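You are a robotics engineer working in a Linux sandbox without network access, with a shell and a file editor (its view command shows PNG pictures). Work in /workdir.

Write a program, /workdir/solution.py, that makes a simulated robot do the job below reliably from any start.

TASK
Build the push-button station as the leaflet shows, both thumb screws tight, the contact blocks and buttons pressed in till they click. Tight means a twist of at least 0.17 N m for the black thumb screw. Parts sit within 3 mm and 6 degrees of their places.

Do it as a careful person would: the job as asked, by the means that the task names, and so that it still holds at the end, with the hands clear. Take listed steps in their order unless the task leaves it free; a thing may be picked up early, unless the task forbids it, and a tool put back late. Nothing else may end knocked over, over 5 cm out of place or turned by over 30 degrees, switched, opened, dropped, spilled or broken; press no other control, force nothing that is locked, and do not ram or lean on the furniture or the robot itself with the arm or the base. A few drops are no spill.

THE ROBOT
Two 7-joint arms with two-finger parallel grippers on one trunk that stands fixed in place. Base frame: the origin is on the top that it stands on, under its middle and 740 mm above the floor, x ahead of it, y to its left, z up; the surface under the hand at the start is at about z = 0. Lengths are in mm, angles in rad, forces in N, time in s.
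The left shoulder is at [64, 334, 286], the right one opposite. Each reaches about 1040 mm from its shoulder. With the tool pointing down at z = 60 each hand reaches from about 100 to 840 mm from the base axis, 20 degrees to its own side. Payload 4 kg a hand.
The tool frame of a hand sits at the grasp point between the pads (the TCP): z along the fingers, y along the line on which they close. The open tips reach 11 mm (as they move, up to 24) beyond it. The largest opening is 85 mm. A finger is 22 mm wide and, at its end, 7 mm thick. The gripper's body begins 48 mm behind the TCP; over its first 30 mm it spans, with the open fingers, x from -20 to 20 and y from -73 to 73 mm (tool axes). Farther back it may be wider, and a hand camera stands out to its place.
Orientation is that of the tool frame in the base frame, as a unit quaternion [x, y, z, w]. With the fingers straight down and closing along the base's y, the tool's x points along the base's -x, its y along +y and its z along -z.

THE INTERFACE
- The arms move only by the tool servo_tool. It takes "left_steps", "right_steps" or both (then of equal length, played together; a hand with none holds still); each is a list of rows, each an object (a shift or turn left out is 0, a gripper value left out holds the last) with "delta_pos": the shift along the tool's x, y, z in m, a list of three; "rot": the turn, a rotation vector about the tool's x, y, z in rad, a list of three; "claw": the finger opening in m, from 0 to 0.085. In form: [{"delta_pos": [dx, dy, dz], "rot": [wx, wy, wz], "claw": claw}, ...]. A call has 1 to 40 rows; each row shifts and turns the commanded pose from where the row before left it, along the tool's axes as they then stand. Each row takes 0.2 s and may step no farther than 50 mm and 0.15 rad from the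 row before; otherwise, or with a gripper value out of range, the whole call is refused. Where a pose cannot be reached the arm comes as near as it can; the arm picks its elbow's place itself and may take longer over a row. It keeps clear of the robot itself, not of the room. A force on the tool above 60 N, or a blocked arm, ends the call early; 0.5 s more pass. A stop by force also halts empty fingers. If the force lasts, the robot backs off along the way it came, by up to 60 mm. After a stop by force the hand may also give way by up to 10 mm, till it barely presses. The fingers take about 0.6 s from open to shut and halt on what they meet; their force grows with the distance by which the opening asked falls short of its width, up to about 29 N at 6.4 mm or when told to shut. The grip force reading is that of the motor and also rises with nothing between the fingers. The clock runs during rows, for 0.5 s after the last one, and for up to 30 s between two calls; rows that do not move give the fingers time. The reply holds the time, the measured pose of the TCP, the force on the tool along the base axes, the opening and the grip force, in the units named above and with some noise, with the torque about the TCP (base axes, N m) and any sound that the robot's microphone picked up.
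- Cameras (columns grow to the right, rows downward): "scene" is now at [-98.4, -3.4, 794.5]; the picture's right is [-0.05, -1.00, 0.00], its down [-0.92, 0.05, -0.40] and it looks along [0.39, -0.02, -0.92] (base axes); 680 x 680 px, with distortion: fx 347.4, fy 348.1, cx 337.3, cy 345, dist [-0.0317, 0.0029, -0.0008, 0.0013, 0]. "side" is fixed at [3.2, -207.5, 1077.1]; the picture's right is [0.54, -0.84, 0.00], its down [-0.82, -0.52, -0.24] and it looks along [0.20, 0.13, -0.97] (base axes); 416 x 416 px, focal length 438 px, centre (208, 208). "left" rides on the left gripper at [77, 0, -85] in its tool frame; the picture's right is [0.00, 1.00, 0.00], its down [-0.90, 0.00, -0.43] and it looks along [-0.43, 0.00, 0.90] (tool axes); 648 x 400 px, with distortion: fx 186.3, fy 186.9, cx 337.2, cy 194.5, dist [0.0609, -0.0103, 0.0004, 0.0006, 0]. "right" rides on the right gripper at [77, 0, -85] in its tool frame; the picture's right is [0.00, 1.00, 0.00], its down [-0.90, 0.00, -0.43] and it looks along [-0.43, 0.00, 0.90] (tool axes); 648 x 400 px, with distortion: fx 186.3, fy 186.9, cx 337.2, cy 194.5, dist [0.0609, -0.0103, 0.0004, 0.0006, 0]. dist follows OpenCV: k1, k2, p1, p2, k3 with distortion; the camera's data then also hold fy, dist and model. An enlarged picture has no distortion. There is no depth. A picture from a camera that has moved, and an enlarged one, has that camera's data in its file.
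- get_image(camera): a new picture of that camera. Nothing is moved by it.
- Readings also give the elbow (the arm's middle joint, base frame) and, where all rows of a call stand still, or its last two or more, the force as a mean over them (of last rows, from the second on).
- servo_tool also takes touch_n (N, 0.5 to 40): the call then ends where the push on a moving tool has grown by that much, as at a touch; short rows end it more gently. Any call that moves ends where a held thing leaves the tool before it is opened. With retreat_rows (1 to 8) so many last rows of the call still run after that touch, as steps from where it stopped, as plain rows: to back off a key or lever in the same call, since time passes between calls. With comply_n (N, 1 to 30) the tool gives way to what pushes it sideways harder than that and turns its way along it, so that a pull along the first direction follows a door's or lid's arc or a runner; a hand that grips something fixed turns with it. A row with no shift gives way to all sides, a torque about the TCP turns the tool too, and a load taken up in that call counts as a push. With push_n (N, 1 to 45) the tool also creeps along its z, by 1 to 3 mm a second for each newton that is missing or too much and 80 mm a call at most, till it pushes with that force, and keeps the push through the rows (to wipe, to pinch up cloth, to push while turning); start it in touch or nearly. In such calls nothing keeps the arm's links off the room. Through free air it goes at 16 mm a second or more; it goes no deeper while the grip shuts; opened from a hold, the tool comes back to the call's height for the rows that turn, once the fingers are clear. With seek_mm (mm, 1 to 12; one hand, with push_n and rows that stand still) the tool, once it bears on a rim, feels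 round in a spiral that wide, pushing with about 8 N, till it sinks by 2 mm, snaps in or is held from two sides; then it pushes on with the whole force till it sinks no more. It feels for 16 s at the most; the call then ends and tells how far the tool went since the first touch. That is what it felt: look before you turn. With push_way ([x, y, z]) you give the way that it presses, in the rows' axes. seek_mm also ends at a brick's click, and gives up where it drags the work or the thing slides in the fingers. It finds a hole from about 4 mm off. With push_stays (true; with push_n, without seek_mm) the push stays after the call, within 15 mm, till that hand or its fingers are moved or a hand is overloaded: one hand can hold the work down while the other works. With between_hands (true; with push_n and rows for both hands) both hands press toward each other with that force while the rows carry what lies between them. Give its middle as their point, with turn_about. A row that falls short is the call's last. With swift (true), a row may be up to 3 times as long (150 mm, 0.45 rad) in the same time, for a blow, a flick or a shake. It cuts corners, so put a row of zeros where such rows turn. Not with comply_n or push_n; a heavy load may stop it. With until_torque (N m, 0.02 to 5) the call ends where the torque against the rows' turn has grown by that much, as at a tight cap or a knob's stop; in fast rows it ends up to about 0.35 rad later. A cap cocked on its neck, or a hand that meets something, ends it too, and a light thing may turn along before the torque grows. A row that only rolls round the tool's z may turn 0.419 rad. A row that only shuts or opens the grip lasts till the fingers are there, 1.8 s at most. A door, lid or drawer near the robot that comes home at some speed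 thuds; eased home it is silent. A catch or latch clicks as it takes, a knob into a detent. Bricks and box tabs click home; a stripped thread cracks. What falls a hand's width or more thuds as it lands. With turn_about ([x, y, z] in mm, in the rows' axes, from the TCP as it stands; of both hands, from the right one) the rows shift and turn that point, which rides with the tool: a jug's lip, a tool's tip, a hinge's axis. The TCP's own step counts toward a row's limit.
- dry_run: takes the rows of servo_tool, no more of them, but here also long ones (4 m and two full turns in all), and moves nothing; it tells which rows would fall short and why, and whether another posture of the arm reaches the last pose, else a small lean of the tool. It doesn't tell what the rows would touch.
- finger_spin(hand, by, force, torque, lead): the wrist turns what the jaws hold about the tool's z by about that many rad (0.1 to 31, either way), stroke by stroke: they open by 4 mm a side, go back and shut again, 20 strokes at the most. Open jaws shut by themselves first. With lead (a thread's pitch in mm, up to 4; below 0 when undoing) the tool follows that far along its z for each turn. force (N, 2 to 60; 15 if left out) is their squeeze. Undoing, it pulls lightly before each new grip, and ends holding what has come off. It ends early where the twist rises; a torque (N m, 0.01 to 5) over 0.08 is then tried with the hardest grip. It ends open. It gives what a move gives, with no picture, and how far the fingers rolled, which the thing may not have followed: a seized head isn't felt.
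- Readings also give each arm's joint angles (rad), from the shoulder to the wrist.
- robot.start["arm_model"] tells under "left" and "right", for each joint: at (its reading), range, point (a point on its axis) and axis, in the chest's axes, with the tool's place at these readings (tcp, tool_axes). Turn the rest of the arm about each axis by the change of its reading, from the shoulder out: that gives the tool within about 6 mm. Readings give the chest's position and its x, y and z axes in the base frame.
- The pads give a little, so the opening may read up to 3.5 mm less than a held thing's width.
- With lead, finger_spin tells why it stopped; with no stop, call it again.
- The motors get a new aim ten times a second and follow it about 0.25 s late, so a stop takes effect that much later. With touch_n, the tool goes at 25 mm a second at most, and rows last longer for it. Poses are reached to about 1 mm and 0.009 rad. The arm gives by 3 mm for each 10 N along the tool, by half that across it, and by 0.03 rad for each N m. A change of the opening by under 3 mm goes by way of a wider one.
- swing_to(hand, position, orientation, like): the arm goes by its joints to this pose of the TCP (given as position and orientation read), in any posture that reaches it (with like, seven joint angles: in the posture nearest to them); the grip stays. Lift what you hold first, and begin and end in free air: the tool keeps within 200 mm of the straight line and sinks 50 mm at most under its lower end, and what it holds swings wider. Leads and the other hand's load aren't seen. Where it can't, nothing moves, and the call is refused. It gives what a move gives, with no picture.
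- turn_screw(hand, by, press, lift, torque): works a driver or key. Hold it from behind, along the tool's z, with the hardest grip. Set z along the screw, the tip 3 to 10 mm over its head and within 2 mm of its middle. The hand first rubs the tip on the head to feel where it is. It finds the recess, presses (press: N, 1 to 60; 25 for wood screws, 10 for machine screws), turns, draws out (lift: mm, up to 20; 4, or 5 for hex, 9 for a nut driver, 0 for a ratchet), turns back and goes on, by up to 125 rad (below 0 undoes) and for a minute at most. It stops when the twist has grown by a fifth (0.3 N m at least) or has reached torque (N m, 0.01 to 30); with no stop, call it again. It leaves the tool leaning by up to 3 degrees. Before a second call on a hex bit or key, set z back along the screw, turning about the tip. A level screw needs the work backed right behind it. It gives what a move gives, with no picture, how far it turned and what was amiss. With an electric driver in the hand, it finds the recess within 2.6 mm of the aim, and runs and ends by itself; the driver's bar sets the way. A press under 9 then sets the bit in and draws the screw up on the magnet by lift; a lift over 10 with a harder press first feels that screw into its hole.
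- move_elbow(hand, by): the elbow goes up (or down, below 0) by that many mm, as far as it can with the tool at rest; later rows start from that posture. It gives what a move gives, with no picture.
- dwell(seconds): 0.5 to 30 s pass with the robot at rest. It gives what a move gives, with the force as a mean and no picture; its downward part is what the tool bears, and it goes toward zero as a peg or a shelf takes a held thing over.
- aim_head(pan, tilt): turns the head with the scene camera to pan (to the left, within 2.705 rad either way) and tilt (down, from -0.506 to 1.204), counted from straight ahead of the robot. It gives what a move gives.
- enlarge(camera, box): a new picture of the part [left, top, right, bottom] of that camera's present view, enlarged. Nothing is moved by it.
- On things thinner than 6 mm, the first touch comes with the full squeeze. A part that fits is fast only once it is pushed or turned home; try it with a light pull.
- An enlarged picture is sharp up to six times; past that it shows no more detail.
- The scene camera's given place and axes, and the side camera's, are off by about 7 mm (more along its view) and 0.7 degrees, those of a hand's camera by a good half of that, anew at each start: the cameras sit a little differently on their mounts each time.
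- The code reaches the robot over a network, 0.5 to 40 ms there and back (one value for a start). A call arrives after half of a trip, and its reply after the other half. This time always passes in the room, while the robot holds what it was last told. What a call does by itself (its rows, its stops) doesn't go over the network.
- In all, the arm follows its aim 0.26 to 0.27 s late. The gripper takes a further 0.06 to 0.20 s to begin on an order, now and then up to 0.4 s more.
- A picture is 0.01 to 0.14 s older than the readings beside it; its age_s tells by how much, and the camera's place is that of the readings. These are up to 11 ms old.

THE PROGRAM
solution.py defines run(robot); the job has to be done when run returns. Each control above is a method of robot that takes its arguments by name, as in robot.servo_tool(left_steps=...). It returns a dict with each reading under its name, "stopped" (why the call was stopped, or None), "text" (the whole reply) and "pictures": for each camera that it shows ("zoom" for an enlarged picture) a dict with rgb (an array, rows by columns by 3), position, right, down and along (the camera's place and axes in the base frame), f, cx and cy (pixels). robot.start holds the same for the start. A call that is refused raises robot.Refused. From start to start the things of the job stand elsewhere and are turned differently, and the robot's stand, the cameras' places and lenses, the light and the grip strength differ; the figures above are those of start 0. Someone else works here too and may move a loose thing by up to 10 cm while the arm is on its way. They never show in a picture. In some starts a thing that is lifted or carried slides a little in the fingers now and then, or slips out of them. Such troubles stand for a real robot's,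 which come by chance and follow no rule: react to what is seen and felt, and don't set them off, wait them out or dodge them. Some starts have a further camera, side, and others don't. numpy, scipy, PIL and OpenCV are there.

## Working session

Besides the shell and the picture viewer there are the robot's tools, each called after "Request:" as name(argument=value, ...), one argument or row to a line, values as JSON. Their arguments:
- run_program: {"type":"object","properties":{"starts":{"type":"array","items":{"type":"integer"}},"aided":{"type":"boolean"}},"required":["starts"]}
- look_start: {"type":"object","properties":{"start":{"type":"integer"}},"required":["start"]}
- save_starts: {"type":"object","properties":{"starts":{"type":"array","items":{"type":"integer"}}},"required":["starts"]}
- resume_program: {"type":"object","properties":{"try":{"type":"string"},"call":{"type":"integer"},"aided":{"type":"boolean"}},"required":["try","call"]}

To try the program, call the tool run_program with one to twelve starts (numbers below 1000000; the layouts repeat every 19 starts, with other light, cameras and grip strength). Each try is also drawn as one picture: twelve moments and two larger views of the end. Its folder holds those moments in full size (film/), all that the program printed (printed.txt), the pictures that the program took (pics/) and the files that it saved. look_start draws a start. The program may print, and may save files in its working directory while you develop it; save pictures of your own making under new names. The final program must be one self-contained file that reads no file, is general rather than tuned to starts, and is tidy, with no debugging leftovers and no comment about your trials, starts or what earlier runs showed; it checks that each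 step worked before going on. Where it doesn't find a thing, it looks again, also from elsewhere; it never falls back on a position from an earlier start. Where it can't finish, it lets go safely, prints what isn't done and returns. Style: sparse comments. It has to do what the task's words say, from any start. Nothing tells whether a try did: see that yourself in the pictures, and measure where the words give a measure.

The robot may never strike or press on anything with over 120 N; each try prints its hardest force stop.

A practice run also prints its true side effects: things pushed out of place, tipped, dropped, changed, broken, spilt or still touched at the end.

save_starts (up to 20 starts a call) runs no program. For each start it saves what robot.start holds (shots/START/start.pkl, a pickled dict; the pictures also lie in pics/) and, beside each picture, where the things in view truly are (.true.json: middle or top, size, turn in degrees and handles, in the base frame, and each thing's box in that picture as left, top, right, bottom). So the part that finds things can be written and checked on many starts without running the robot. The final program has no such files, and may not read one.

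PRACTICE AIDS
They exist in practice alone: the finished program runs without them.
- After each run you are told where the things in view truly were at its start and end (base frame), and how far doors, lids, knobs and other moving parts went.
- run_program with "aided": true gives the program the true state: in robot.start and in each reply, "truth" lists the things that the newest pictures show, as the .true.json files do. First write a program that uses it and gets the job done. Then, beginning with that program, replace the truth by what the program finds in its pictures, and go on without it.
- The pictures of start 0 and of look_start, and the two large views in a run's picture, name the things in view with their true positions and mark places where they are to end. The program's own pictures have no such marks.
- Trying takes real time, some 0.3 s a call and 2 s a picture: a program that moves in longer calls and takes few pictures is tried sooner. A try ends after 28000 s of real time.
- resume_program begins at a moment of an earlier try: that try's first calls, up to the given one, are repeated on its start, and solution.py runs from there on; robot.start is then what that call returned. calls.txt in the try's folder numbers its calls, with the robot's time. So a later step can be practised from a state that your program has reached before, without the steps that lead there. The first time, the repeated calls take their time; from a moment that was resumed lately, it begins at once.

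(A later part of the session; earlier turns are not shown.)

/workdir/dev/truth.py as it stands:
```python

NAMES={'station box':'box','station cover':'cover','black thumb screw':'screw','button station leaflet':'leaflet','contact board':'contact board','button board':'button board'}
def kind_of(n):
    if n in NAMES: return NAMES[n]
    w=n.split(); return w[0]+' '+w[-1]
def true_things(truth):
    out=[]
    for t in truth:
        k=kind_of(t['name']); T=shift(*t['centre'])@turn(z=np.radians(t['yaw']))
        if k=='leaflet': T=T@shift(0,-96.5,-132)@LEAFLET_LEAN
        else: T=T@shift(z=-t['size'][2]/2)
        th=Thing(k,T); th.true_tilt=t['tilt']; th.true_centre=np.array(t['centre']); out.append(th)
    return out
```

```bash
cd /workdir; cat src/45_eyes.py
```

```text
# ---------------------------------------------------------------- looking

PARTS = {"green block": 2, "red block": 1, "cover": 1, "screw": 2,
         **{f"{colour} {sort}": 1 for colour in COLOURS for sort in ("plate", "button")}}
SHOWN_AS = {"pale": ["cover"], **{colour: [kind for kind in PARTS if kind.startswith(colour)] for colour in COLOURS},
            "dark": ["screw", "green button", "blue button", "green block", "red block"]}
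ON_TABLE = (6, 6, 1e-3, 1e-4, 1e-4, 0.05)


def around(spot, radius):
    return spot + radius * np.r_[np.eye(3), -np.eye(3)] * [1, 1, 0.5]


def blobs(view, mask, height, least):
    """The patches of a mask that cover at least so many square millimetres, largest first: (spot, mask)."""
    mask = cv2.morphologyEx(mask.astype(np.uint8), cv2.MORPH_OPEN, np.ones((3, 3), np.uint8))
    count, labels, stats, centres = cv2.connectedComponentsWithStats(mask)
    spots = view.ground(centres, height)
    areas = [stats[i, cv2.CC_STAT_AREA] * view.grain(spots[i]) ** 2 if i else 0 for i in range(count)]
    return [(spots[i], labels == i) for i in np.argsort(areas)[::-1][:6] if areas[i] >= least]


def strongest(matches):
    return max(matches, key=lambda match: match.score)


def nudged(T, x):
    return T @ shift(*x[:2]) @ turn(z=x[2])


class Eyes:
    """Finds things and keeps the room's list of them true."""

    def __init__(self, body):
        self.body, self.room, pictures = body, body.room, body.robot.start["pictures"]
        self.head = camera_pose(pictures["scene"])
        self.cameras = {name: Camera(pictures[name], self.head if name == "scene" else body.tool(name))
                        for name in ("scene", *HANDS)}
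        self.box = Thing("box", np.eye(4))
        self.room.things.append(self.box)

    def base(self, name):
        return self.head if name == "scene" else self.body.tool(name)

    def all(self, kind):
        return [thing for thing in self.room.things if kind in (thing.kind, thing.sort)]

    def loose(self, kind):
        return [thing for thing in self.all(kind) if thing.loose]

    def missing(self):
        return [kind for kind, count in PARTS.items() if len(self.all(kind)) < count]

    def picture(self, name, low, high):
        picture = self.body.robot.enlarge(camera=name, box=np.round(np.r_[low, high]).astype(int).tolist())["pictures"]["zoom"]
        if name == "scene":
            self.head = camera_pose(picture)
        return picture

    def view(self, name, points, margin=0.0, wide=False):
        """An enlarged picture of these points."""
        camera = self.cameras[name]
        local = apply(inv(self.base(name) @ camera.mount), points)
        depth = np.maximum(local[:, 2:], 30)
        pixels, pad = local[:, :2] / depth * camera.f + camera.centre, margin / depth * camera.f
        low, high = np.clip((pixels - pad).min(0), 0, camera.size), np.clip((pixels + pad).max(0), 0, camera.size)
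        half = np.minimum(max(((high - low) / camera.size).max(), 1 / 6), 1) * camera.size / 2
        centre = np.clip((low + high) / 2, half, camera.size - half)
        picture = self.picture(name, centre - half, centre + half)
        blind = self.body.solids(name) if wide or name == "scene" else ()
        return View(picture, camera, self.base(name), None if name == "scene" else self.body.width(name), blind)

    def near(self, spot, reach, without=None):
        """The parts, and the box, that come this close to a spot."""
        return [thing for thing in self.room.things if thing is not without and thing.sort not in ("board", "leaflet")
                and np.linalg.norm(thing.middle - spot) < thing.shape.radius + reach]

    def hiders(self, thing):
        return self.near(thing.middle, thing.shape.radius + 60, thing)

    def levels(self, spot, reach):
        """The lowest and the highest level on which a part that lies about this spot may rest."""
        low, high = 0, 0
        for thing in (self.box, *self.all("board")):
            inside = (thing.shape.corners[:, :2].max(0) - np.abs(apply(inv(thing.T), spot)[:2])).min()
            if inside > -reach:
                high = max(high, {"box": 76, "button board": PLATE_REST}.get(thing.kind, BOARD_TOP))
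            if inside > reach and thing is not self.box:
                low = BOARD_TOP
        return low, high

    def off_table(self, view):
        rows, columns = np.mgrid[:view.size[1]:4, :view.size[0]:4]
        outside = self.room.on_table(view.ground(np.stack([columns, rows], -1), 0)) < 5
        return cv2.resize(np.uint8(outside.reshape(rows.shape)), tuple(view.size), interpolation=cv2.INTER_NEAREST) > 0

    # The table and what stands on it

    def furnish(self):
        """Find the table's edges, the leaflet and the two boards; return the box as this camera sees it."""
        view = self.view("scene", lifted(rectangle(900, 1700, 350), 0))
        paints = paint_maps(view.rgb, view.camera.table)
        top = [np.argwhere(mask)[::3, ::-1] for _, mask in blobs(view, paints["table"] > 0.7, 0, 20000)]
        if not top:
            raise Trouble("the table can't be seen")
        top = view.ground(np.concatenate(top), 0)[:, :2]
        normals = SIDES @ turn(z=np.radians((cv2.minAreaRect(np.float32(top))[2] + 45) % 90 - 45))[:2, :2].T
        self.room.table = np.c_[normals, np.percentile(top @ normals.T, 99.7, axis=0)]

        starts = [shift(x, y) @ turn(z=yaw - np.pi / 2) @ LEAFLET_LEAN
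                  for x, y, yaw in product(range(320, 640, 20), range(-400, 401, 25), np.linspace(-0.45, 0.45, 7))]
        found = [self.settle(view, "leaflet", starts, 4.0)]
        free = ~view.silhouette([found[0].corners]) & ~self.off_table(view)
        boxes = []
        for spot, _ in blobs(view, (paints["yellow"] > 0.5) & free, 30, 1500)[:2]:
            starts = [shift(spot[0] + x, spot[1] + y) @ turn(z=yaw)
                      for x, y, yaw in product((-15, 0, 15), (-15, 0, 15), np.arange(72) * np.pi / 36)]
            boxes.append(self.settle(self.view("scene", around(spot, 140)), "box", starts, 1.2))
        if not boxes:
            raise Trouble("the box can't be seen")
        free &= ~view.silhouette([strongest(boxes).corners])
        for spot, _ in blobs(view, (paints["wood"] > 0.5) & free, BOARD_TOP, 7000)[:2]:
            starts = [shift(spot[0] + x, spot[1] + y) @ turn(z=yaw)
                      for x, y, yaw in product(range(-50, 51, 25), range(-50, 51, 25), np.arange(48) * np.pi / 24)]
            close = self.view("scene", around(spot, 210))
            found.append(strongest(self.settle(close, kind, starts, 2.0) for kind in ("contact board", "button board")))
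        self.room.things = [thing for thing in self.room.things if thing.sort not in ("board", "leaflet")] + found
        return strongest(boxes)

    def settle(self, view, kind, starts, grain):
        """Find a large thing that stands flat on the table."""
        clues = Clues(view, starts[len(starts) // 2][:3, 3], grain)
        poses = search(clues, kind, starts, [6 * grain, 6 * grain, 0], [0, 0, 0.08], keep=2)
        matches = [Match(clues, kind, T, ON_TABLE) for T in poses]
        if kind != "leaflet":
            matches += [Match(clues, kind, strongest(matches).T @ turn(z=yaw), ON_TABLE) for yaw in (np.pi / 2, np.pi, -np.pi / 2)]
        return strongest(matches)

    def box_in(self, view, grain):
        """The box as a camera that isn't yet calibrated sees it, and the same turned end for end."""
        clues = Clues(view, self.box.middle, grain)
        starts = [shift(*offset) @ self.box.T for offset in product((-14, 0, 14), (-14, 0, 14), (-6, 6))]
        T = search(clues, "box", starts, [8, 8, 5], [0.01, 0.01, 0.03], keep=1)[0]
        poses = [refine([view], self.box.shape, T @ turn(z=yaw), (8, 8, 8, 0.02, 0.02, 0.02), blur=2.5)[0] for yaw in (0, np.pi)]
        return [Match(clues, "box", T, (8, 8, 8, 0.03, 0.03, 0.03)) for T in poses]

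    def calibrate(self, hand, views):
        """Find from views of the box where it stands and how the camera sits on the hand."""
        camera, points = self.cameras[hand], self.box.shape.creases[::9, :3]
        matches = max(zip(*(self.box_in(view, 1.2) for view in views)), key=lambda way: sum(match.support for match in way))
        sights = [(view.base, apply(inv(view.T) @ match.T, points)) for view, match in zip(views, matches) if match.support > 0.75]
        start = levelled(strongest(matches).T)
        start[2, 3] = 0

        def misfit(x):
            gaps = []
            for base, seen in sights:
                meant = apply(inv(base @ camera.mount @ twist(x[3:])) @ nudged(start, x), points)
                gaps.append((meant[:, :2] / meant[:, 2:] * seen[:, 2:] - seen[:, :2]).ravel())
            return np.concatenate(gaps + [x[3:6] / 10, x[6:] * 100])

        fit = least_squares(misfit, np.zeros(9), x_scale=[1, 1, 0.01, 1, 1, 1, 0.01, 0.01, 0.01])
        if len(sights) < 3 or fit.fun.std() > 0.45:
            raise Trouble(f"the {hand} camera's views of the box don't agree")
        self.box.T, camera.mount = nudged(start, fit.x), camera.mount @ twist(fit.x[3:])

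    def calibrate_scene(self):
        view = self.view("scene", around(self.box.middle, 140))
        match = self.box_in(view, 1.2)[0]
        if match.support > 0.6:
            seen, _ = refine([view], match.shape, levelled(match.T), (8, 8, 10, 0.005, 0.005, 0.02))
            view.camera.mount = inv(view.base) @ self.box.T @ inv(seen) @ view.T

    # Loose parts

    def scan(self, name, spot, radius):
        """Look over a stretch of the table: drop the loose parts that have gone from it, add those that are new."""
        view = self.view(name, around(spot, radius), wide=True)
        paints, robot = paint_maps(view.rgb, view.camera.table), view.silhouette(view.robot)
        bare, seen = np.maximum(paints["table"], paints["wood"]) * (paints["dark"] < 0.5), []
        for thing in [thing for thing in self.room.things if thing.loose]:
            mask = view.silhouette([(thing.corners + thing.middle) / 2])
            if view.inside(view.pixels(thing.middle), 10) and mask.any() and not robot[mask].any():
                if bare[mask].mean() > 0.85:
                    self.room.things.remove(thing)
                else:
                    seen.append(thing)
        closed = robot | self.off_table(view)
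        for paint, kinds in SHOWN_AS.items():
            for _ in range(8):
                known = [thing.middle + (thing.corners - thing.middle) * (1 + 6 / thing.shape.radius)
                         for thing in self.room.things if thing.sort != "board" and (thing is not self.box or paint not in COLOURS)]
                mask = (paints[paint] > 0.5) & ~closed & ~view.silhouette(known)
                news = [blob for blob in blobs(view, mask, 25, {"pale": 2000, "dark": 200}.get(paint, 110))
                        if np.linalg.norm(blob[0] - spot) < 1.6 * radius]
                if not news or paint == "dark" and not set(kinds) & set(self.missing()):
                    break
                closed |= news[0][1]
                self.adopt(name, news[0][0], kinds, seen)
        return view

    def adopt(self, name, spot, kinds, seen):
        """Take a closer look at something new, and list it if it is a part."""
        reach = 100 if "cover" in kinds else 30
        view = self.view(name, around(spot, reach + 35), wide=True)
        for match in recognise(view, kinds, spot, self.levels(spot, reach), self.near(spot, 110)):
            unseen = [thing for thing in self.loose(match.kind) if thing not in seen]
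            if match.support < 0.5 or match.score < 200:
                continue
            if match.kind not in self.missing():
                if not unseen or match.support < 0.7 or match.colour < 400:
                    continue
                self.room.things.remove(min(unseen, key=lambda thing: np.linalg.norm(thing.middle - match.middle)))
            self.room.things.append(match)
            seen.append(match)
            return

    def survey(self):
        for y in (0, 330, -330):
            self.scan("scene", np.array([320.0, y, 0]), 300)

    def refresh(self, hand, thing):
        """Fit a loose part anew in a close view; say whether it is there."""
        view = self.view(hand, thing.corners, 14, wide=True)
        levels = self.levels(thing.middle, thing.shape.radius + 5)
        match = recognise(view, [thing.kind], thing.middle, levels, self.hiders(thing))[0]
        if match.support < 0.5 or match.score < 200 or match.miscoloured:
            return False
        thing.T = match.T
        return True

    def study(self, hand, target):
        """Look closely at a loose part and at everything that lies next to it."""
        spot = target.middle
        view = self.scan(hand, spot, 125)
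        for board in self.all("board"):
            board.T = refine([view], board.shape, board.T, (3, 3, 1e-3, 1e-4, 1e-4, 0.01), self.near(spot, 200), 2.0)[0]
        if target in self.room.things and not self.refresh(hand, target):
            self.room.things.remove(target)
            self.scan(hand, spot, 125)
        for thing in self.near(spot, 70, target):
            if thing.loose:
                self.refresh(hand, thing)

    def confirm(self, hand, thing):
        """A last look before the grasp; say whether the part still lies as it did."""
        view = self.view(hand, thing.corners, 8)
        flat = abs(thing.T[2, 2]) > 0.9999
        spread = (1.5, 1.5, 0.2, 1e-4, 1e-4, 0.03) if flat else (1.5, 1.5, 1, 0.03, 0.03, 0.03)
        T, (support,) = refine([view], thing.shape, thing.T, spread, self.hiders(thing))
        if support < 0.45 or apart(T, thing.T)[0] > 3:
            return False
        thing.T = T
        return True

    # Parts in the hand and in the station

    def in_hand(self, hand):
        """Measure how the part sits in the fingers."""
        load = self.body.load[hand]
        view = self.view(hand, self.body.carried(hand).corners, 12)
        view.base = np.eye(4)
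        clues = Clues(view, apply(load.grip, load.thing.shape.middle), 1.0 if load.thing.sort == "cover" else 0.6)
        kept = Match(clues, load.thing.kind, load.grip, (1.0, 0.4, 0.4, 0.01, 0.02, 0.01))
        slid = strongest(Match(clues, load.thing.kind, T, (2, 0.4, 2, 0.02, 0.1, 0.02))
                         for T in search(clues, load.thing.kind, [load.grip], [5, 0.3, 5], [0.02, 0.25, 0.02], keep=2))
        best = slid if slid.support > kept.support + 0.12 and slid.score > kept.score else kept
        if best.support > 0.45:
            twisted = inv(best.T) @ load.grip
            self.body.load[hand] = load._replace(grip=best.T @ turn(z=yaw_of(twisted) * (best.shape.symmetry == 0)))
        return best.support > 0.45

    def station(self, hand, spot):
        """Fit the box, and the cover on it, anew in a close view of this spot; say whether they are there."""
        view = self.view(hand, around(spot, 60))
        things = [self.box] + [cover for cover in self.all("cover") if cover.fitted]
        if self.body.load[hand]:
            self.body.carried(hand)

        def poses(x):
            box = nudged(self.box.T, x)
            return [box] + [nudged(box @ inv(self.box.T) @ cover.T, x[3:]) for cover in things[1:]]

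        x, supports = align([(view, thing.shape, self.hiders(thing)) for thing in things],
                            lambda x: [(view.T, T) for T in poses(x)], (1.5, 1.5, 0.01, 0.3, 0.3, 0.003))
        if supports[-1] < 0.55:
            return False
        found = poses(x)
        self.move_station(found[0])
        things[-1].T = found[-1]
        return True

    def move_station(self, T):
        for thing in self.room.things:
            if thing.fitted:
                thing.T = T @ inv(self.box.T) @ thing.T
        self.box.T = T

    def seat(self, hand, thing):
        """A part's pose in the station as a close view shows it, or None if it isn't there."""
        view = self.view(hand, thing.corners, 10)
        spread = (0.5, 0.5, 3, 0.03, 0.03, 0.02) if thing.sort in ("block", "button") else (1.5, 1.5, 0.7, 0.04, 0.04, 0.04)
        T, (support,) = refine([view], thing.shape, thing.T, spread, self.hiders(thing))
        return T if support > 0.5 else None
```

```bash
cd /workdir; cat src/20_shapes.py
```

```text
# ---------------------------------------------------------------- shapes

SIGHTS = sphere_points(160)
PAINTS = ("own", "black", "pale", "yellow", "wood")


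def rectangle(width, depth, x=0.0, y=0.0):
    return np.array([[-1, -1], [1, -1], [1, 1], [-1, 1]]) * [width / 2, depth / 2] + [x, y]


def circle(radius, x=0.0, y=0.0, sides=48):
    angle = np.arange(sides) * 2 * np.pi / sides
    return radius * np.c_[np.cos(angle), np.sin(angle)] + [x, y]


def walk(outline, step, trim=0.0):
    """Evenly spaced points on a closed outline and the directions there, sparing the corners."""
    sides = np.roll(outline, -1, 0) - outline
    lengths = np.linalg.norm(sides, axis=1)
    starts = np.r_[0, np.cumsum(lengths)]
    count = max(int(starts[-1] / step), 12)
    s = (np.arange(count) + 0.5) * starts[-1] / count
    i = np.searchsorted(starts, s) - 1
    keep = (np.minimum(s - starts[i], starts[i + 1] - s) >= trim) | (len(outline) > 12)
    along = unit(sides[i])
    return (outline[i] + along * (s - starts[i])[:, None])[keep], along[keep]


def lifted(points, z):
    return np.c_[points, np.broadcast_to(z, len(points))]


def prism_planes(outline, low, high):
    outline = outline[::3] if len(outline) > 16 else outline
    normals = unit(np.roll(outline, -1, 0) - outline) @ [[0, -1], [1, 0]]
    planes = np.r_[np.c_[lifted(normals, 0), (normals * outline).sum(1)], [[0, 0, 1, high], [0, 0, -1, -low]]]
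    return planes[np.minimum(np.arange(18), len(planes) - 1)]


def hidden(planes, eye, points, slack=0.25):
    """Which points lie behind or in one of these convex solids, as seen from the eye."""
    room = planes[..., 3] - slack - planes[..., :3] @ eye
    rate = ((points - eye) @ planes[..., :3].reshape(-1, 3).T).reshape(len(points), *room.shape)
    t = room / np.where(np.abs(rate) < 1e-9, 1e-9, rate)
    enter = np.where(rate <= -1e-9, t, 0).max(2)
    leave = np.where(rate > -1e-9, t, 1).min(2)
    return (enter < np.minimum(leave, 1)).any(1)


class Shape:
    """Painted convex solids with the edges that a camera sees on them."""

    def __init__(self, step, fine=1.0, symmetry=1):
        self.step, self.fine, self.symmetry = step, fine, symmetry
        self.solids, self.lines, self.drums, self.holes = [], [], [], []

    def edge(self, outline, z, trim=1.0):
        points, along = walk(outline, self.fine, trim)
        self.lines.append(np.c_[lifted(points, z), lifted(along, 0)])
        return self

    def hole(self, outline, z):
        self.holes.append(outline.astype(np.float32))
        return self.edge(outline, z)

    def prism(self, outline, low, high, paint, edges="top bottom sides", trim=1.0):
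        self.solids.append((outline, low, high, paint))
        for name, z in (("top", high), ("bottom", low)):
            if name in edges:
                self.edge(outline, z, trim)
        if "sides" in edges:
            for corner, z in product(outline, np.arange(low + 1, high - 0.5, self.fine)):
                self.lines.append(np.array([[*corner, z, 0, 0, 1]]))
        return self

    def drum(self, radius, low, high, paint, edges="top bottom sides", x=0.0, y=0.0):
        if "sides" in edges:
            self.drums.append((radius, np.arange(low + 0.7, high - 0.5, self.fine), np.array([x, y])))
        return self.prism(circle(radius, x, y), low, high, paint, edges.replace("sides", ""))

    @cached_property
    def planes(self):
        return np.array([prism_planes(*solid[:3]) for solid in self.solids])

    @cached_property
    def skin(self):
        """Surface points, their normals and their paints."""
        rows, paints = [], []
        for outline, low, high, paint in self.solids:
            rim, along = walk(outline, self.step)
            count = max(round((high - low) / self.step), 1)
            faces = [np.c_[lifted(rim, z), lifted(along @ [[0, -1], [1, 0]], 0)]
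                     for z in low + (np.arange(count) + 0.5) * (high - low) / count]
            spans = [np.linspace(a, b, 2 * max(round((b - a) / self.step), 1) + 1)[1::2]
                     for a, b in zip(outline.min(0), outline.max(0))]
            flat = np.array([p for p in product(*spans) if cv2.pointPolygonTest(outline.astype(np.float32), p, False) > 0
                             and all(cv2.pointPolygonTest(hole, p, False) < 0 for hole in self.holes)]).reshape(-1, 2)
            faces += [np.c_[lifted(flat, z), np.tile([0, 0, up], (len(flat), 1))] for z, up in ((high, 1), (low, -1))]
            rows += faces
            paints += [paint] * sum(map(len, faces))
        rows = np.concatenate(rows)
        outside = ((rows[:, :3] + 0.3 * rows[:, 3:]) @ self.planes[..., :3].transpose(0, 2, 1)
                   - self.planes[:, None, :, 3]).max(2).min(0) > 0
        return rows[outside, :3], rows[outside, 3:], np.array(paints)[outside]

    @cached_property
    def hull(self):
        """Points that fingers must keep off."""
        rims = [lifted(np.r_[walk(outline, self.step)[0], outline[::1 + len(outline) // 12]], z)
                for outline, low, high, _ in self.solids for z in (low, high)]
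        return np.concatenate([self.skin[0]] + rims)

    @cached_property
    def middle(self):
        return (self.hull.min(0) + self.hull.max(0)) / 2

    @cached_property
    def radius(self):
        return np.linalg.norm(self.hull - self.middle, axis=1).max()

    @cached_property
    def aspects(self):
        """For each of SIGHTS: a sample of the visible skin with its paints and area, and of the edges with their length."""
        def sample(weights):
            return np.searchsorted(np.cumsum(weights), (np.arange(72) + 0.5) / 72 * weights.sum()) % len(weights)

        points, normals, paints = (a[self.skin[2] != ""] for a in self.skin)
        some, found = np.sort(np.random.default_rng(0).permutation(len(points))[:300]), []
        for way in SIGHTS:
            areas = np.maximum(normals[some] @ way, 0) * self.step ** 2 * len(points) / len(some)
            areas[areas > 0] *= ~hidden(self.planes, way * 2000, points[some[areas > 0]])
            rows = self.edges(way * 2000, 2)
            lengths = np.sqrt(np.maximum(1 - (rows[:, 3:] @ way) ** 2, 0)) * 2 * self.fine
            skin, rows = some[sample(areas)], rows[sample(lengths)]
            found.append((points[skin] - self.middle, [PAINTS.index(p) for p in paints[skin]], areas.sum(),
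                          rows[:, :3] - self.middle, rows[:, 3:], lengths.sum()))
        return [np.array(a, int if i == 1 else np.float32) for i, a in enumerate(zip(*found))]

    @cached_property
    def corners(self):
        rims = np.concatenate([lifted(outline, z) for outline, low, high, _ in self.solids for z in (low, high)])
        return rims[ConvexHull(rims).vertices]

    @cached_property
    def creases(self):
        return np.concatenate(self.lines)

    def edges(self, eye, every=1):
        """Edge points and directions that are in sight from the eye, with the outlines of round parts."""
        rows = [self.creases]
        for radius, levels, centre in self.drums:
            off = eye[:2] - centre
            if np.hypot(*off) > 1.05 * radius:
                for angle in np.arctan2(off[1], off[0]) + np.array([-1, 1]) * np.arccos(radius / np.hypot(*off)):
                    xy = centre + radius * np.array([np.cos(angle), np.sin(angle)])
                    rows.append(np.array([[*xy, z, 0, 0, 1] for z in levels]))
        rows = np.concatenate(rows)[::every]
        return rows[~hidden(self.planes, eye, rows[:, :3])]


SEATS, SEAT_Y, SCREW_X = (-48.0, 0.0, 48.0), -5.0, 87.0
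BOX_FLOOR, BOX_TOP, BOARD_TOP = 8.0, 50.0, 10.0
COVER_LIP, COVER_TOP = 4.0, 12.0
PLATE_HOLE, PLATE_TOP, PLATE_REST = -6.6, 5.0, 16.8
STEM, SHANK = 20.0, 14.0
LEAFLET_LEAN = turn(x=np.radians(63))


def box_shape():
    shape = Shape(3, 2.5).prism(rectangle(219.4, 103.2), 0, 4.2, "", "top", 4)
    for wall in (rectangle(153, 2.8, 0, -27.6), rectangle(153, 2.8, 0, 27.6),
                 rectangle(21.7, 58, -87.15), rectangle(21.7, 58, 87.15),
                 np.array([[-76.3, -26.2], [-66.3, -26.2], [-76.3, -16.2]])):
        shape.prism(wall, 4, BOX_TOP, "yellow", "")
    shape.prism(rectangle(152.6, 52.4), 4, BOX_FLOOR, "yellow", "").edge(rectangle(195.5, 57.8), BOX_TOP, 5)
    shape.edge(np.array([[-66.3, -26.2], [76.3, -26.2], [76.3, 26.2], [-76.3, 26.2], [-76.3, -16.2]]), BOX_TOP)
    for x in (-SCREW_X, SCREW_X):
        shape.edge(circle(2.8, x), BOX_TOP)
    for x in SEATS:
        shape.edge(rectangle(28.4, 40.5, x, SEAT_Y), 13)
    return shape


def cover_shape():
    shape = Shape(3, 2).prism(rectangle(195.8, 57.8), COVER_LIP, 11.4, "pale", "top", 5)
    shape.prism(rectangle(150, 50), 0, COVER_LIP, "", "")
    shape.edge(np.array([[-95, -26], [-79, -26], [-95, -14.6]]), COVER_TOP)
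    for x in (-SCREW_X, SCREW_X):
        shape.edge(circle(3.1, x), COVER_TOP)
    for x in SEATS:
        shape.hole(circle(11.6, x, SEAT_Y), COVER_TOP).edge(rectangle(37.6, 48.7, x, 1.5), COVER_TOP + 2, 2)
    return shape


def block_shape():
    shape = Shape(2.5, symmetry=2).prism(rectangle(21.9, 33.9), 0, 12.2, "black", "bottom sides")
    shape.prism(rectangle(21.8, 33.8), 12.2, 27.9, "own").prism(rectangle(9, 9), 27.9, 33.3, "pale", "top")
    return shape.drum(2.85, 27.9, 29.5, "pale", "top", y=11.5).drum(2.85, 27.9, 29.5, "pale", "top", y=-11.5)


def screw_shape():
    shape = Shape(2, symmetry=0).drum(2.3, 0, SHANK, "", "bottom sides").drum(5.4, SHANK, 20, "", "bottom sides")
    return shape.drum(11.25, 20, 32, "black")


def plate_shape():
    shape = Shape(2.5).prism(rectangle(35.8, 46.8), 0, PLATE_TOP, "own").hole(circle(11.7, 0, PLATE_HOLE), PLATE_TOP)
    shape.prism(rectangle(35.8, 11.8, 0, 17.5), PLATE_TOP, 9.7, "own", "top sides")
    return shape.prism(rectangle(33.1, 9.7, 0, 17.5), 9.7, 9.8, "pale", "top")


def button_shape(mushroom):
    shape = Shape(2.5, symmetry=0).drum(11, 0.4, STEM, "black").drum(15, STEM, 31.2, "").drum(13.9, 31.2, 33, "", "top")
    if mushroom:
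        return shape.drum(11, 33, 36.5, "own", "sides").drum(17.4, 36.5, 45.7, "own").drum(14.4, 45.7, 48.8, "own", "top")
    return shape.drum(11.8, 33, 34, "own", "top")


def contact_board_shape():
    shape = Shape(4, 5).prism(rectangle(230, 200), 0, BOARD_TOP, "wood", "top", 4)
    for y in (-76, -20):
        shape.drum(8, BOARD_TOP, 25, "wood", "top", -82.2, y).edge(circle(3.6, -82.2, y), 25)
    return shape


def button_board_shape():
    shape = Shape(4, 5).prism(rectangle(210, 200), 0, BOARD_TOP, "wood", "top", 4)
    for x in (-68, 0, 68):
        shape.drum(17, BOARD_TOP, 31, "wood", "top", x, 45).edge(circle(13, x, 45), 31)
        shape.prism(rectangle(34, 30, x, -53.5), BOARD_TOP, PLATE_REST - 0.5, "", "")
    return shape


def leaflet_shape():
    return Shape(10, 8).prism(rectangle(420, 297, 0, 148.5), -3, 0, "pale", "top", 8)


COLOURS = ("green", "red", "blue")
SHAPES = {"box": box_shape(), "cover": cover_shape(), "screw": screw_shape(), "leaflet": leaflet_shape(),
          "contact board": contact_board_shape(), "button board": button_board_shape(), "red button": button_shape(True),
          **dict.fromkeys(("green button", "blue button"), button_shape(False)),
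          **dict.fromkeys(("green block", "red block"), block_shape()),
          **dict.fromkeys(("green plate", "red plate", "blue plate"), plate_shape())}

# The ways in which each sort of part can lie, the upright one first.
RESTS = {sort: [turn(x=np.radians(x)) @ turn(y=np.radians(y)) for x, y in ways] for sort, ways in {
    "block": ((0, 0), (0, 90), (90, 0), (180, 0)), "screw": ((0, 0), (66, 0), (90, 0), (180, 0)),
    "button": ((0, 0), (86, 0), (180, 0)), "plate": ((0, 0), (-90, 0), (0, 90), (0, -90), (188, 0)),
    "cover": ((0, 0), (180, 0))}.items()}


class Thing:
    def __init__(self, kind, T):
        self.kind, self.T = kind, T
        self.fitted = self.held = self.shifted = False
        self.shape, self.sort = SHAPES[kind], kind.split()[-1]
        if self.shape.symmetry == 0:
            level = np.cross([0, 0, 1], T[:3, 2]) if abs(T[2, 2]) < 0.99 else np.cross([0, 1, 0], T[:3, 2])
            self.T = pose(T[:3, 3], np.c_[unit(level), np.cross(T[:3, 2], unit(level)), T[:3, 2]])

    @property
    def loose(self):
        return self.sort in RESTS and not self.fitted and not self.held

    @property
    def middle(self):
        return apply(self.T, self.shape.middle)

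    @property
    def corners(self):
        return apply(self.T, self.shape.corners)
```

```bash
cd /workdir; cat src/30_vision.py; grep -rl "rolled" runs | head; cat dev/lib.py
```

```text
# ---------------------------------------------------------------- pictures

def camera_pose(picture):
    return pose(picture["position"], np.transpose([picture["right"], picture["down"], picture["along"]]))


def twist(x):
    return shift(*x[:3]) @ turn(*x[3:6])


def box_planes(boxes):
    normals = np.r_[np.eye(3), -np.eye(3)]
    return np.array([np.c_[normals, np.r_[high, -low]][np.arange(18) % 6] for low, high in boxes])


def ramp(x, low, high):
    return np.clip((x - low) / (high - low), 0, 1)


def tones(rgb):
    """Red and blue against green, and brightness, all as logarithms."""
    r, g, b = cv2.split(np.log(rgb.astype(np.float32) + 8))
    return cv2.merge([r - g, b - g, np.maximum(np.maximum(r, g), b)])


def table_tone(tone, guess, share):
    tone = tone[::3, ::3].reshape(-1, 3)
    for window in ([0.17, 0.13, 0.8], [0.07, 0.06, 0.7]):
        close = (np.abs(tone - guess) < window).all(1)
        if close.mean() > share:
            guess = np.median(tone[close], axis=0)
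    return guess


def paint_maps(rgb, table):
    """How much each pixel looks like each paint, from 0 to 1, with the green table top as the reference."""
    tone = tones(cv2.GaussianBlur(rgb, (0, 0), 0.6))
    p, q, light = cv2.split(tone - np.float32([table[0] + 0.3, table[1] + 0.13, table_tone(tone, table, 0.15)[2]]))
    lit, neutral = ramp(light, -1.3, -0.9), ramp(np.hypot(p, 1.3 * q), 0.2, 0.13)
    maps = {"red": ramp(p, 0.25, 0.5) * ramp(q + 0.6 * p, -0.1, 0.1) * lit,
            "green": ramp(-q, 0.2, 0.32) * ramp(-p, 0.05, 0.2) * lit,
            "blue": ramp(q, 0.1, 0.25) * lit,
            "yellow": ramp(-q, 0.4, 0.6) * ramp(p, 0, 0.1) * ramp(-q - p, 0, 0.2),
            "wood": ramp(np.hypot(p - 0.11, 0.7 * (q + 0.27)), 0.14, 0.09) * lit,
            "table": ramp(np.hypot(0.6 * (p + 0.3), q + 0.13), 0.12, 0.07) * lit,
            "pale": neutral * ramp(light, -0.8, -0.5)}
    dark = ramp(-light, 0.55, 0.85) * (1 - np.maximum(np.maximum(maps["red"], maps["green"]), maps["blue"]))
    return {**maps, "black": np.maximum(dark, 0.55 * neutral * ramp(light, 0.5, 0)), "dark": dark}


class Camera:
    def __init__(self, picture, base):
        self.mount = inv(base) @ camera_pose(picture)
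        self.f, self.centre = picture["f"], np.array([picture["cx"], picture["cy"]])
        self.size = np.array(picture["rgb"].shape[1::-1])
        self.table = table_tone(tones(picture["rgb"]), np.array([-0.3, -0.17, 4.8]), 0.05)


class View:
    """An enlarged picture. Its camera sits on the base: a hand's tool frame, or the head.

    width is that hand's opening; blind lists solids of the robot that may be in the way.
    """

    def __init__(self, picture, camera, base, width=None, blind=()):
        self.rgb, self.f, self.centre = picture["rgb"], picture["f"], np.array([picture["cx"], picture["cy"]])
        self.camera, self.base, self.width, self.blind = camera, base, width, blind
        self.size = np.array(self.rgb.shape[1::-1])

    @property
    def T(self):
        return self.base @ self.camera.mount

    def project(self, local):
        return local[..., :2] / np.maximum(local[..., 2:], 1) * self.f + self.centre

    def pixels(self, points):
        return self.project(apply(inv(self.T), points))

    def grain(self, point):
        """Millimetres to the pixel at this point."""
        return max(apply(inv(self.T), point)[2], 30) / self.f

    def ground(self, pixels, z):
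        rays = lifted((np.reshape(pixels, (-1, 2)) - self.centre) / self.f, 1) @ self.T[:3, :3].T
        return self.T[:3, 3] + rays * ((z - self.T[2, 3]) / np.minimum(rays[:, 2], -1e-3))[:, None]

    def inside(self, pixels, margin=3):
        return ((pixels > margin) & (pixels < self.size - 1 - margin)).all(-1)

    def covered(self, points, things):
        """Which points the hand or these things hide."""
        eye, mask = self.T[:3, 3], np.zeros(len(points), bool)
        solids = [(thing.T, thing.shape.planes) for thing in things]
        if self.width is not None:
            solids.append((self.base, box_planes(hand_boxes(round(self.width))[:8])))
        for T, planes in solids:
            mask |= hidden(planes, apply(inv(T), eye), apply(inv(T), points))
        if len(self.blind):
            columns, rows = np.clip(self.pixels(points), 0, self.size - 1).astype(int).T
            mask |= self.silhouette(self.blind)[rows, columns]
        return mask

    def silhouette(self, solids, scale=1.0):
        """The mask of some convex solids, each given by its corners."""
        mask = np.zeros(np.round(self.size[::-1] * scale).astype(int), np.uint8)
        for corners in solids:
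            local = apply(inv(self.T), corners)
            if local[:, 2].max() > 5:
                pixels = np.clip((self.project(local[local[:, 2] > 5]) + 0.5) * scale - 0.5, -2e4, 2e4)
                cv2.fillConvexPoly(mask, cv2.convexHull(np.round(pixels).astype(np.int32)), 1)
        return mask > 0

    @property
    def robot(self):
        hand = [] if self.width is None else apply(self.base, hand_boxes(round(self.width))[:8, CORNERS, [0, 1, 2]])
        return [*hand, *self.blind]

    @cached_property
    def slopes(self):
        smooth = cv2.GaussianBlur(self.rgb.astype(np.float32), (0, 0), 1.0)
        return [cv2.Sobel(smooth, -1, dx, 1 - dx, scale=1 / 8) for dx in (1, 0)]

    @cached_property
    def noise(self):
        return float(np.median(np.linalg.norm(self.slopes[0][::3, ::3], axis=2)))


class Marks:
    """The picture's edges that lie near a shape's edges."""

    def __init__(self, view, shape, T, reach, others=()):
        relative = inv(view.T) @ T
        rows = shape.edges(inv(relative)[:3, 3])
        local = apply(relative, rows[:, :3])
        pixels = view.project(local)
        along = view.project(local + 0.1 * rows[:, 3:6] @ relative[:3, :3].T) - pixels
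        keep = view.inside(pixels) & (local[:, 2] > 20) & (np.linalg.norm(along, axis=1) * local[:, 2] > 0.03 * view.f)
        keep[keep] = ~view.covered(apply(T, rows[keep, :3]), others)
        self.view, self.rows, self.share = view, rows[keep], keep.mean()
        self.pixels, self.normals = pixels[keep], unit(along[keep]) @ [[0, 1], [-1, 0]]
        self.grain = view.grain(apply(T, shape.middle))
        self.offsets, self.strengths = np.zeros((0, 1)), np.zeros((0, 1))
        if keep.any():
            self.find_edges(int(np.clip(reach / self.grain, 4, 40)))

    def find_edges(self, span):
        steps = np.arange(-span, span + 1)
        spots = (self.pixels[:, None] + steps[:, None] * self.normals[:, None]).astype(np.float32)
        dx, dy = (cv2.remap(slope, spots, None, cv2.INTER_LINEAR) for slope in self.view.slopes)
        nx, ny = self.normals.T[:, :, None, None].astype(np.float32)
        across, along = np.linalg.norm(dx * nx + dy * ny, axis=2), np.linalg.norm(dy * nx - dx * ny, axis=2)
        before, here, after = across[:, :-2], across[:, 1:-1], across[:, 2:]
        floor = 0.7 + 1.8 * self.view.noise
        peaks = (here >= before) & (here > after) & (here > floor) & (here > 1.6 * along[:, 1:-1])
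        offsets = steps[1:-1] + 0.5 * (before - after) / np.minimum(before - 2 * here + after, -1e-6)
        strengths = np.where(peaks, np.sqrt(np.clip((here - floor) / 8, 0, 1)), 0)
        best = np.argsort(-strengths, axis=1)[:, :6]
        self.offsets = np.take_along_axis(np.where(peaks, offsets, 0), best, 1) * self.grain
        self.strengths = np.take_along_axis(strengths, best, 1)

    def places(self, relative):
        """How far each edge point lies across its edge from where it was sought."""
        pixels = self.view.project(apply(relative, self.rows[:, :3]))
        return ((pixels - self.pixels) * self.normals).sum(1) * self.grain

    def pull(self, places, blur):
        """Each point's distance from the edges next to it, and how likely it is to have one."""
        gaps = self.offsets - places[:, None]
        weights = self.strengths * np.exp(-0.5 * (gaps / max(blur, 0.9 * self.grain)) ** 2)
        total = weights.sum(1)
        return (weights * gaps).sum(1) / (total + 1e-9), total / (total + 0.2)

    def support(self, relative):
        gaps = np.abs(self.offsets - self.places(relative)[:, None])
        return np.minimum(1.8 * self.strengths * (gaps < max(0.4, 1.3 * self.grain)), 1).max(1)


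def align(sights, model, spread, blur=1.2):
    """Fit parameters so that edges meet edges.

    sights lists (view, shape, things in the way); model(x) gives for each of them the camera's pose
    and the shape's pose; spread is how far each parameter may be from zero.
    Returns the parameters and the share of edge points that the pictures bear out in each sight.
    """
    def relatives(x):
        return [inv(camera) @ T for camera, T in model(x)]

    x, spread = np.zeros(len(spread)), np.array(spread, float)
    for blurs in (blur * np.array([1, 1, 0.8, 0.8, 0.6, 0.6]), np.geomspace(max(blur / 2, 0.3), 0.2, 7)):
        marks = [Marks(view, shape, view.T @ relative, 3 * blurs[0], others)
                 for (view, shape, others), relative in zip(sights, relatives(x))]
        places = lambda x: [m.places(relative) for m, relative in zip(marks, relatives(x))]
        now = places(x)
        start, base = x.copy(), np.concatenate(now)
        J = np.transpose([np.concatenate(places(x + 0.01 * step)) - base for step in np.diag(spread)]) * 100
        for width in blurs:
            gaps, weights = map(np.concatenate, zip(*(m.pull(p, width) for m, p in zip(marks, now))))
            weights = weights / np.concatenate([np.full(len(m.rows), max(width, m.grain) ** 2 * 6) for m in marks])
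            x = x + spread * np.linalg.solve(J.T * weights @ J + np.eye(len(x)), J.T @ (weights * gaps) - x / spread)
            now = np.split(base + J @ ((x - start) / spread), np.cumsum([len(m.rows) for m in marks])[:-1])
    return x, [m.support(relative).sum() / max(len(m.rows), 25) for m, relative in zip(marks, relatives(x))]


def refine(views, shape, T, spread=(5, 5, 5, 0.2, 0.2, 0.2), others=(), blur=1.2):
    """The pose near T that fits these views best, and its support in each. The spread is in the base's axes."""
    middle = shift(*apply(T, shape.middle))
    moved = lambda x: middle @ twist(x) @ inv(middle) @ T
    x, support = align([(view, shape, others) for view in views], lambda x: [(view.T, moved(x)) for view in views],
                       spread, blur)
    return moved(x), support


class Clues:
    """Coarse maps of a view on which many poses can be scored at once."""

    def __init__(self, view, point, grain, others=()):
        self.view, self.depth = view, view.grain(point) * view.f
        self.scale = min(view.grain(point) / grain, 1.0)
        self.unit = grain / 0.6
        self.size = np.round(view.size * self.scale).astype(int)
        self.free = ~view.silhouette([*view.robot, *others], self.scale)
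        small = cv2.resize(view.rgb, tuple(self.size), interpolation=cv2.INTER_AREA)
        self.paints = paint_maps(small, view.camera.table)
        small = cv2.GaussianBlur(np.log(small.astype(np.float32) + 30), (0, 0), 0.6)
        dx, dy = (cv2.Sobel(small, -1, d, 1 - d, scale=1000 / 8) for d in (1, 0))
        best = (dx * dx + dy * dy).argmax(2)[..., None]
        dx, dy = (np.take_along_axis(d, best, 2)[..., 0] for d in (dx, dy))
        edges = (cv2.Canny(dx.astype(np.int16), dy.astype(np.int16), 14, 28, L2gradient=True) > 0) & self.free
        angle = np.arctan2(dx, -dy)
        self.gaps = [cv2.distanceTransform(np.uint8(~edges | (np.abs(np.cos(angle - way)) < 0.92)), cv2.DIST_L2, 3)
                     for way in np.arange(8) * np.pi / 8]
        self.maps = {}

    def framed(self, maps):
        return np.pad(np.int8(100 * np.array(maps) * self.free), ((0, 0), (1, 1), (1, 1)))

    def nearness(self, blur):
        if blur not in self.maps:
            maps = (1 / (1 + (np.minimum(gap, 99) / blur) ** 2) for gap in self.gaps)
            self.maps[blur] = self.framed([near - 0.15 - 0.6 * cv2.blur(near, (31, 31)) for near in maps])
        return self.maps[blur]

    def colouring(self, colour):
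        if colour not in self.maps:
            self.maps[colour] = self.framed([2 * self.paints.get(paint, self.paints["pale"]) - 1 for paint in (colour, *PAINTS[1:])])
        return self.maps[colour]

    def spots(self, local):
        pixels = np.clip((self.view.project(local) + 0.5) * self.scale + 1, 0, self.size + 1).astype(int)
        return pixels[..., 1], pixels[..., 0]

    def score(self, kind, axes, middles, blur):
        """The evidence for each pose: in colours (square millimetres), and in edges (weighted to match)."""
        skin, paints, area, points, ways, length = SHAPES[kind].aspects
        camera = self.view.T
        turns = (axes.transpose(0, 2, 1) @ camera[:3, :3]).astype(np.float32)
        places = ((middles - camera[:3, 3]) @ camera[:3, :3]).astype(np.float32)[:, None]
        sight = (-(turns @ places.transpose(0, 2, 1))[..., 0] @ SIGHTS.T).argmax(1)
        size = self.depth / np.maximum(places[:, 0, 2], 30)
        colours = self.colouring(kind.split()[0])[(paints[sight], *self.spots(skin[sight] @ turns + places))]
        local, along = points[sight] @ turns + places, ways[sight] @ turns
        along = along[..., :2] * local[..., 2:] - local[..., :2] * along[..., 2:]
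        bins = np.round(np.arctan2(along[..., 1], along[..., 0]) * (8 / np.pi)).astype(int) % 8
        edges = self.nearness(blur)[(bins, *self.spots(local))]
        return colours.mean(1) / 100 * area[sight] * size ** 2, edges.mean(1) / 20 * length[sight] * size * self.unit


def search(clues, kind, starts, moves, turns, heights=None, keep=3):
    """The best-scoring poses near the given ones, by a random search whose steps shrink.

    moves and turns are the first steps along and about the base's axes. With heights, each pose is
    slid along its line of sight till its lowest point lies in that range.
    """
    shape, eye, random = SHAPES[kind], clues.view.T[:3, 3], np.random.default_rng(0)
    corners = (shape.corners - shape.middle)[::1 + len(shape.corners) // 48]

    def scored(axes, middles, blur):
        if heights is not None:
            lowest = middles[:, 2] + (axes[:, 2] @ corners.T).min(1)
            middles = middles + (eye - middles) * ((np.clip(lowest, *heights) - lowest) / (eye[2] - middles[:, 2]))[:, None]
        return axes, middles, sum(clues.score(kind, axes, middles, blur))

    starts = np.array(starts)
    axes, middles, scores = scored(starts[:, :3, :3], starts[:, :3, :3] @ shape.middle + starts[:, :3, 3], 5)
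    for size, blur, count in ((1, 5, 24), (0.8, 5, 24), (0.6, 3, 16), (0.45, 3, 12), (0.35, 3, 10),
                              (0.25, 1.5, 8), (0.2, 1.5, 6), (0.15, 1.5, 5), (0.1, 1.5, 4)):
        chosen = distinct(shape, axes, middles, scores, count, 3 * size * clues.unit + 1)
        tries = 600 // len(chosen)
        steps = random.normal(size=(len(chosen), tries, 6)) * size * random.uniform(0.3, 1, (len(chosen), tries, 1))
        steps[:, 0], steps[:, 1::2, 3:5] = 0, 0
        spun = Rotation.from_rotvec((steps[..., 3:] * turns).reshape(-1, 3)).as_matrix()
        axes, middles, scores = scored(spun @ axes[chosen].repeat(tries, 0),
                                       (middles[chosen, None] + steps[..., :3] * moves).reshape(-1, 3), blur)
        best = scores.reshape(-1, tries).argmax(1) + np.arange(len(chosen)) * tries
        axes, middles, scores = axes[best], middles[best], scores[best]
    return [pose(middles[i] - axes[i] @ shape.middle, axes[i]) for i in distinct(shape, axes, middles, scores, keep, 1.5)]


def distinct(shape, axes, middles, scores, count, gap):
    """The best poses that differ from each other."""
    marks = np.c_[middles, 0.6 * shape.radius * axes[:, :, 2], 0.6 * shape.radius * axes[:, :, 0] * (shape.symmetry > 0)]
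    scores, chosen = scores.astype(float), []
    while len(chosen) < count and np.isfinite(scores.max()):
        chosen.append(scores.argmax())
        scores[np.linalg.norm(marks - marks[chosen[-1]], axis=1) < gap] = -np.inf
    return chosen


class Match(Thing):
    """A thing as found in a view, with how well it fits there."""

    def __init__(self, clues, kind, T, spread, others=()):
        T, (self.support,) = refine([clues.view], SHAPES[kind], T, spread, others, 1.2 * clues.unit)
        super().__init__(kind, T)
        scores = {twin: [float(part[0]) for part in clues.score(twin, self.T[None, :3, :3], self.middle[None], 1.5)]
                  for twin in SHAPES if SHAPES[twin] is self.shape}
        self.colour, self.score = scores[kind][0], sum(scores[kind]) * self.support
        self.miscoloured = max(scores.values())[0] > self.colour + 250


def resting(kind, spot):
    """Poses of a part in all the ways that it can lie, round a spot."""
    shape, sort = SHAPES[kind], kind.split()[-1]
    offsets = 0.4 * shape.radius * np.r_[[[0, 0]], circle(1, sides=6), circle(0.5, sides=3)]
    poses = np.array([turn(z=yaw) @ rest @ shift(*-shape.middle)
                      for rest in RESTS[sort] for yaw in np.arange(24) * np.pi / 12]).repeat(len(offsets), 0)
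    poses[:, :3, 3] += np.resize(lifted(offsets, 0), (len(poses), 3)) + spot
    return poses


def laid(match, clues, others):
    """The match, stood straight on its foot or its head if it nearly does and that fits about as well."""
    axis = match.T[:3, 2] * np.sign(match.T[2, 2])
    if match.sort == "cover" or axis[2] < (0.99 if match.shape.symmetry else 0.96):
        return match
    T = shift(*match.middle) @ turn(*np.cross(axis, [0, 0, 1])) @ shift(*-match.middle) @ match.T
    straight = Match(clues, match.kind, T, (3, 3, 3, 1e-4, 1e-4, 0.1), others)
    foot = straight.T[2, 3] if axis @ match.T[:3, 2] > 0 else straight.corners[:, 2].min()
    rise = min((level - foot for level in (0, BOARD_TOP, PLATE_REST * (match.sort == "plate"))), key=abs)
    if abs(rise) < 3:
        sight = clues.view.T[:3, 3] - straight.middle
        straight = Match(clues, match.kind, shift(*sight * rise / sight[2]) @ straight.T, (2, 2, 0.05, 1e-4, 1e-4, 0.05), others)
    straight.score *= 1.15
    return max(match, straight, key=lambda option: option.score)


def recognise(view, kinds, spot, heights, others=()):
    """The best matches for a part of one of these kinds that lies about the spot, best first."""
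    large = "cover" in kinds
    clues = Clues(view, spot, 1.0 if large else 0.6, [thing.corners for thing in others])
    moves, turns = ([12, 12, 4], [0.15] * 3) if large else ([5, 5, 4], [0.25] * 3)
    matches = [laid(Match(clues, kind, T, (3, 3, 3, 0.1, 0.1, 0.1), others), clues, others)
               for kind in kinds for T in search(clues, kind, resting(kind, spot), moves, turns, heights, 2)]
    return sorted(matches, key=lambda match: -match.score)


runs/016_start2/solution.py
runs/016_start6/solution.py
runs/013_start0/printed.txt
import glob,pickle,sys,time,os
os.environ.setdefault('OPENBLAS_NUM_THREADS','1')
for _f in sorted(glob.glob('/workdir/src/*.py'))+['/workdir/dev/truth.py']:
    exec(compile(open(_f).read(),_f,'exec'))
np.set_printoptions(precision=2,suppress=True,linewidth=170)
DATA=sorted(glob.glob('/workdir/runs/009*')+glob.glob('/workdir/runs/014*'))
def load(run):
    d=pickle.load(open(run+'/data.pkl','rb'))
    for l in d['log']: l['pic']['rgb']=cv2.imdecode(l['pic']['rgb'],1)
    if 'start' in d and 'truth' in d['start']: d['things']=true_things(d['start']['truth'])
    return d
def montage(out,ims,cols,scale=1,labels=None):
    ims=[cv2.resize(np.ascontiguousarray(i[...,::-1]),None,fx=scale,fy=scale,interpolation=cv2.INTER_AREA if scale<=1 else cv2.INTER_CUBIC) for i in ims]
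    H=max(i.shape[0] for i in ims);W=max(i.shape[1] for i in ims);o=[]
    for k,i in enumerate(ims):
        c=np.zeros((H,W,3),np.uint8);c[:i.shape[0],:i.shape[1]]=i
        if labels: cv2.putText(c,str(labels[k]),(3,12),0,0.4,(0,255,255),1)
        o.append(c)
    while len(o)%cols:o.append(np.zeros((H,W,3),np.uint8))
    cv2.imwrite(out,np.vstack([np.hstack(o[i:i+cols]) for i in range(0,len(o),cols)]))
MOUNT0=pose([77,0,-84.5],np.transpose([[0,1,0],[-np.cos(.445),0,-np.sin(.445)],[-np.sin(.445),0,np.cos(.445)]]))
def views_of(d):
    cams={}
    for l in d['log']:
        c=l['cam'];p=l['pic']
        base=camera_pose(p) if c=='scene' else l['tool']
        if c not in cams:
            cams[c]=Camera(p,base)
            if c!='scene': cams[c].mount=MOUNT0.copy()
        l['view']=View(p,cams[c],base,l['width'])
    return cams
def overlay(view,items,scale=1,crop=None):
    im=cv2.resize(view.rgb,None,fx=scale,fy=scale,interpolation=cv2.INTER_CUBIC)
    for shape,T,*o in items:
        m=Marks(view,shape,T,1,o[0] if o else ()); s=m.support(inv(view.T)@T)
        for p,k in zip(m.pixels,s): cv2.circle(im,tuple(np.round(((p+.5)*scale-.5)*16).astype(int)),14,(255,255,0) if k else (255,0,255),-1,cv2.LINE_AA,4)
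    if crop is not None:
        u=view.pixels(apply(items[0][1],items[0][0].middle))*scale; w,h=crop
        x=int(np.clip(u[0]-w/2,0,max(im.shape[1]-w,0)));y=int(np.clip(u[1]-h/2,0,max(im.shape[0]-h,0)));im=im[y:y+h,x:x+w]
    return im
def calibrated(r):
    d=load(r);cams=views_of(d);cal=pickle.load(open('/workdir/dev/cal.pkl','rb'))
    for h in HANDS: cams[h].mount=cal[r,h][1]
    d['cams']=cams;d['box']=cal[r,'left'][0];return d

def fix_scene(d):
    box=[t for t in d['things'] if t.kind=='box'][0];box.T=d['box']
    v=[l['view'] for l in d['log'] if l['cam']=='scene' and l['tag']==d['things'].index(box)][0];best=None
    c=Clues(v,box.middle,1.2);T=search(c,'box',[shift(x,y,0)@box.T for x in(-15,0,15) for y in(-15,0,15)],[8,8,0],[0,0,.03])[0]
    A,s=refine([v],box.shape,T,(8,8,10,.01,.01,.02),blur=2);v.camera.mount=inv(v.base)@box.T@inv(A)@v.base
    for c in d['cams']:
        d['cams'][c].table=table_tone(tones([l['view'] for l in d['log'] if l['cam']==c and l['tag']==d['things'].index(box)][0].rgb),np.array([-.3,-.17,4.8]),.05)
    return s
```

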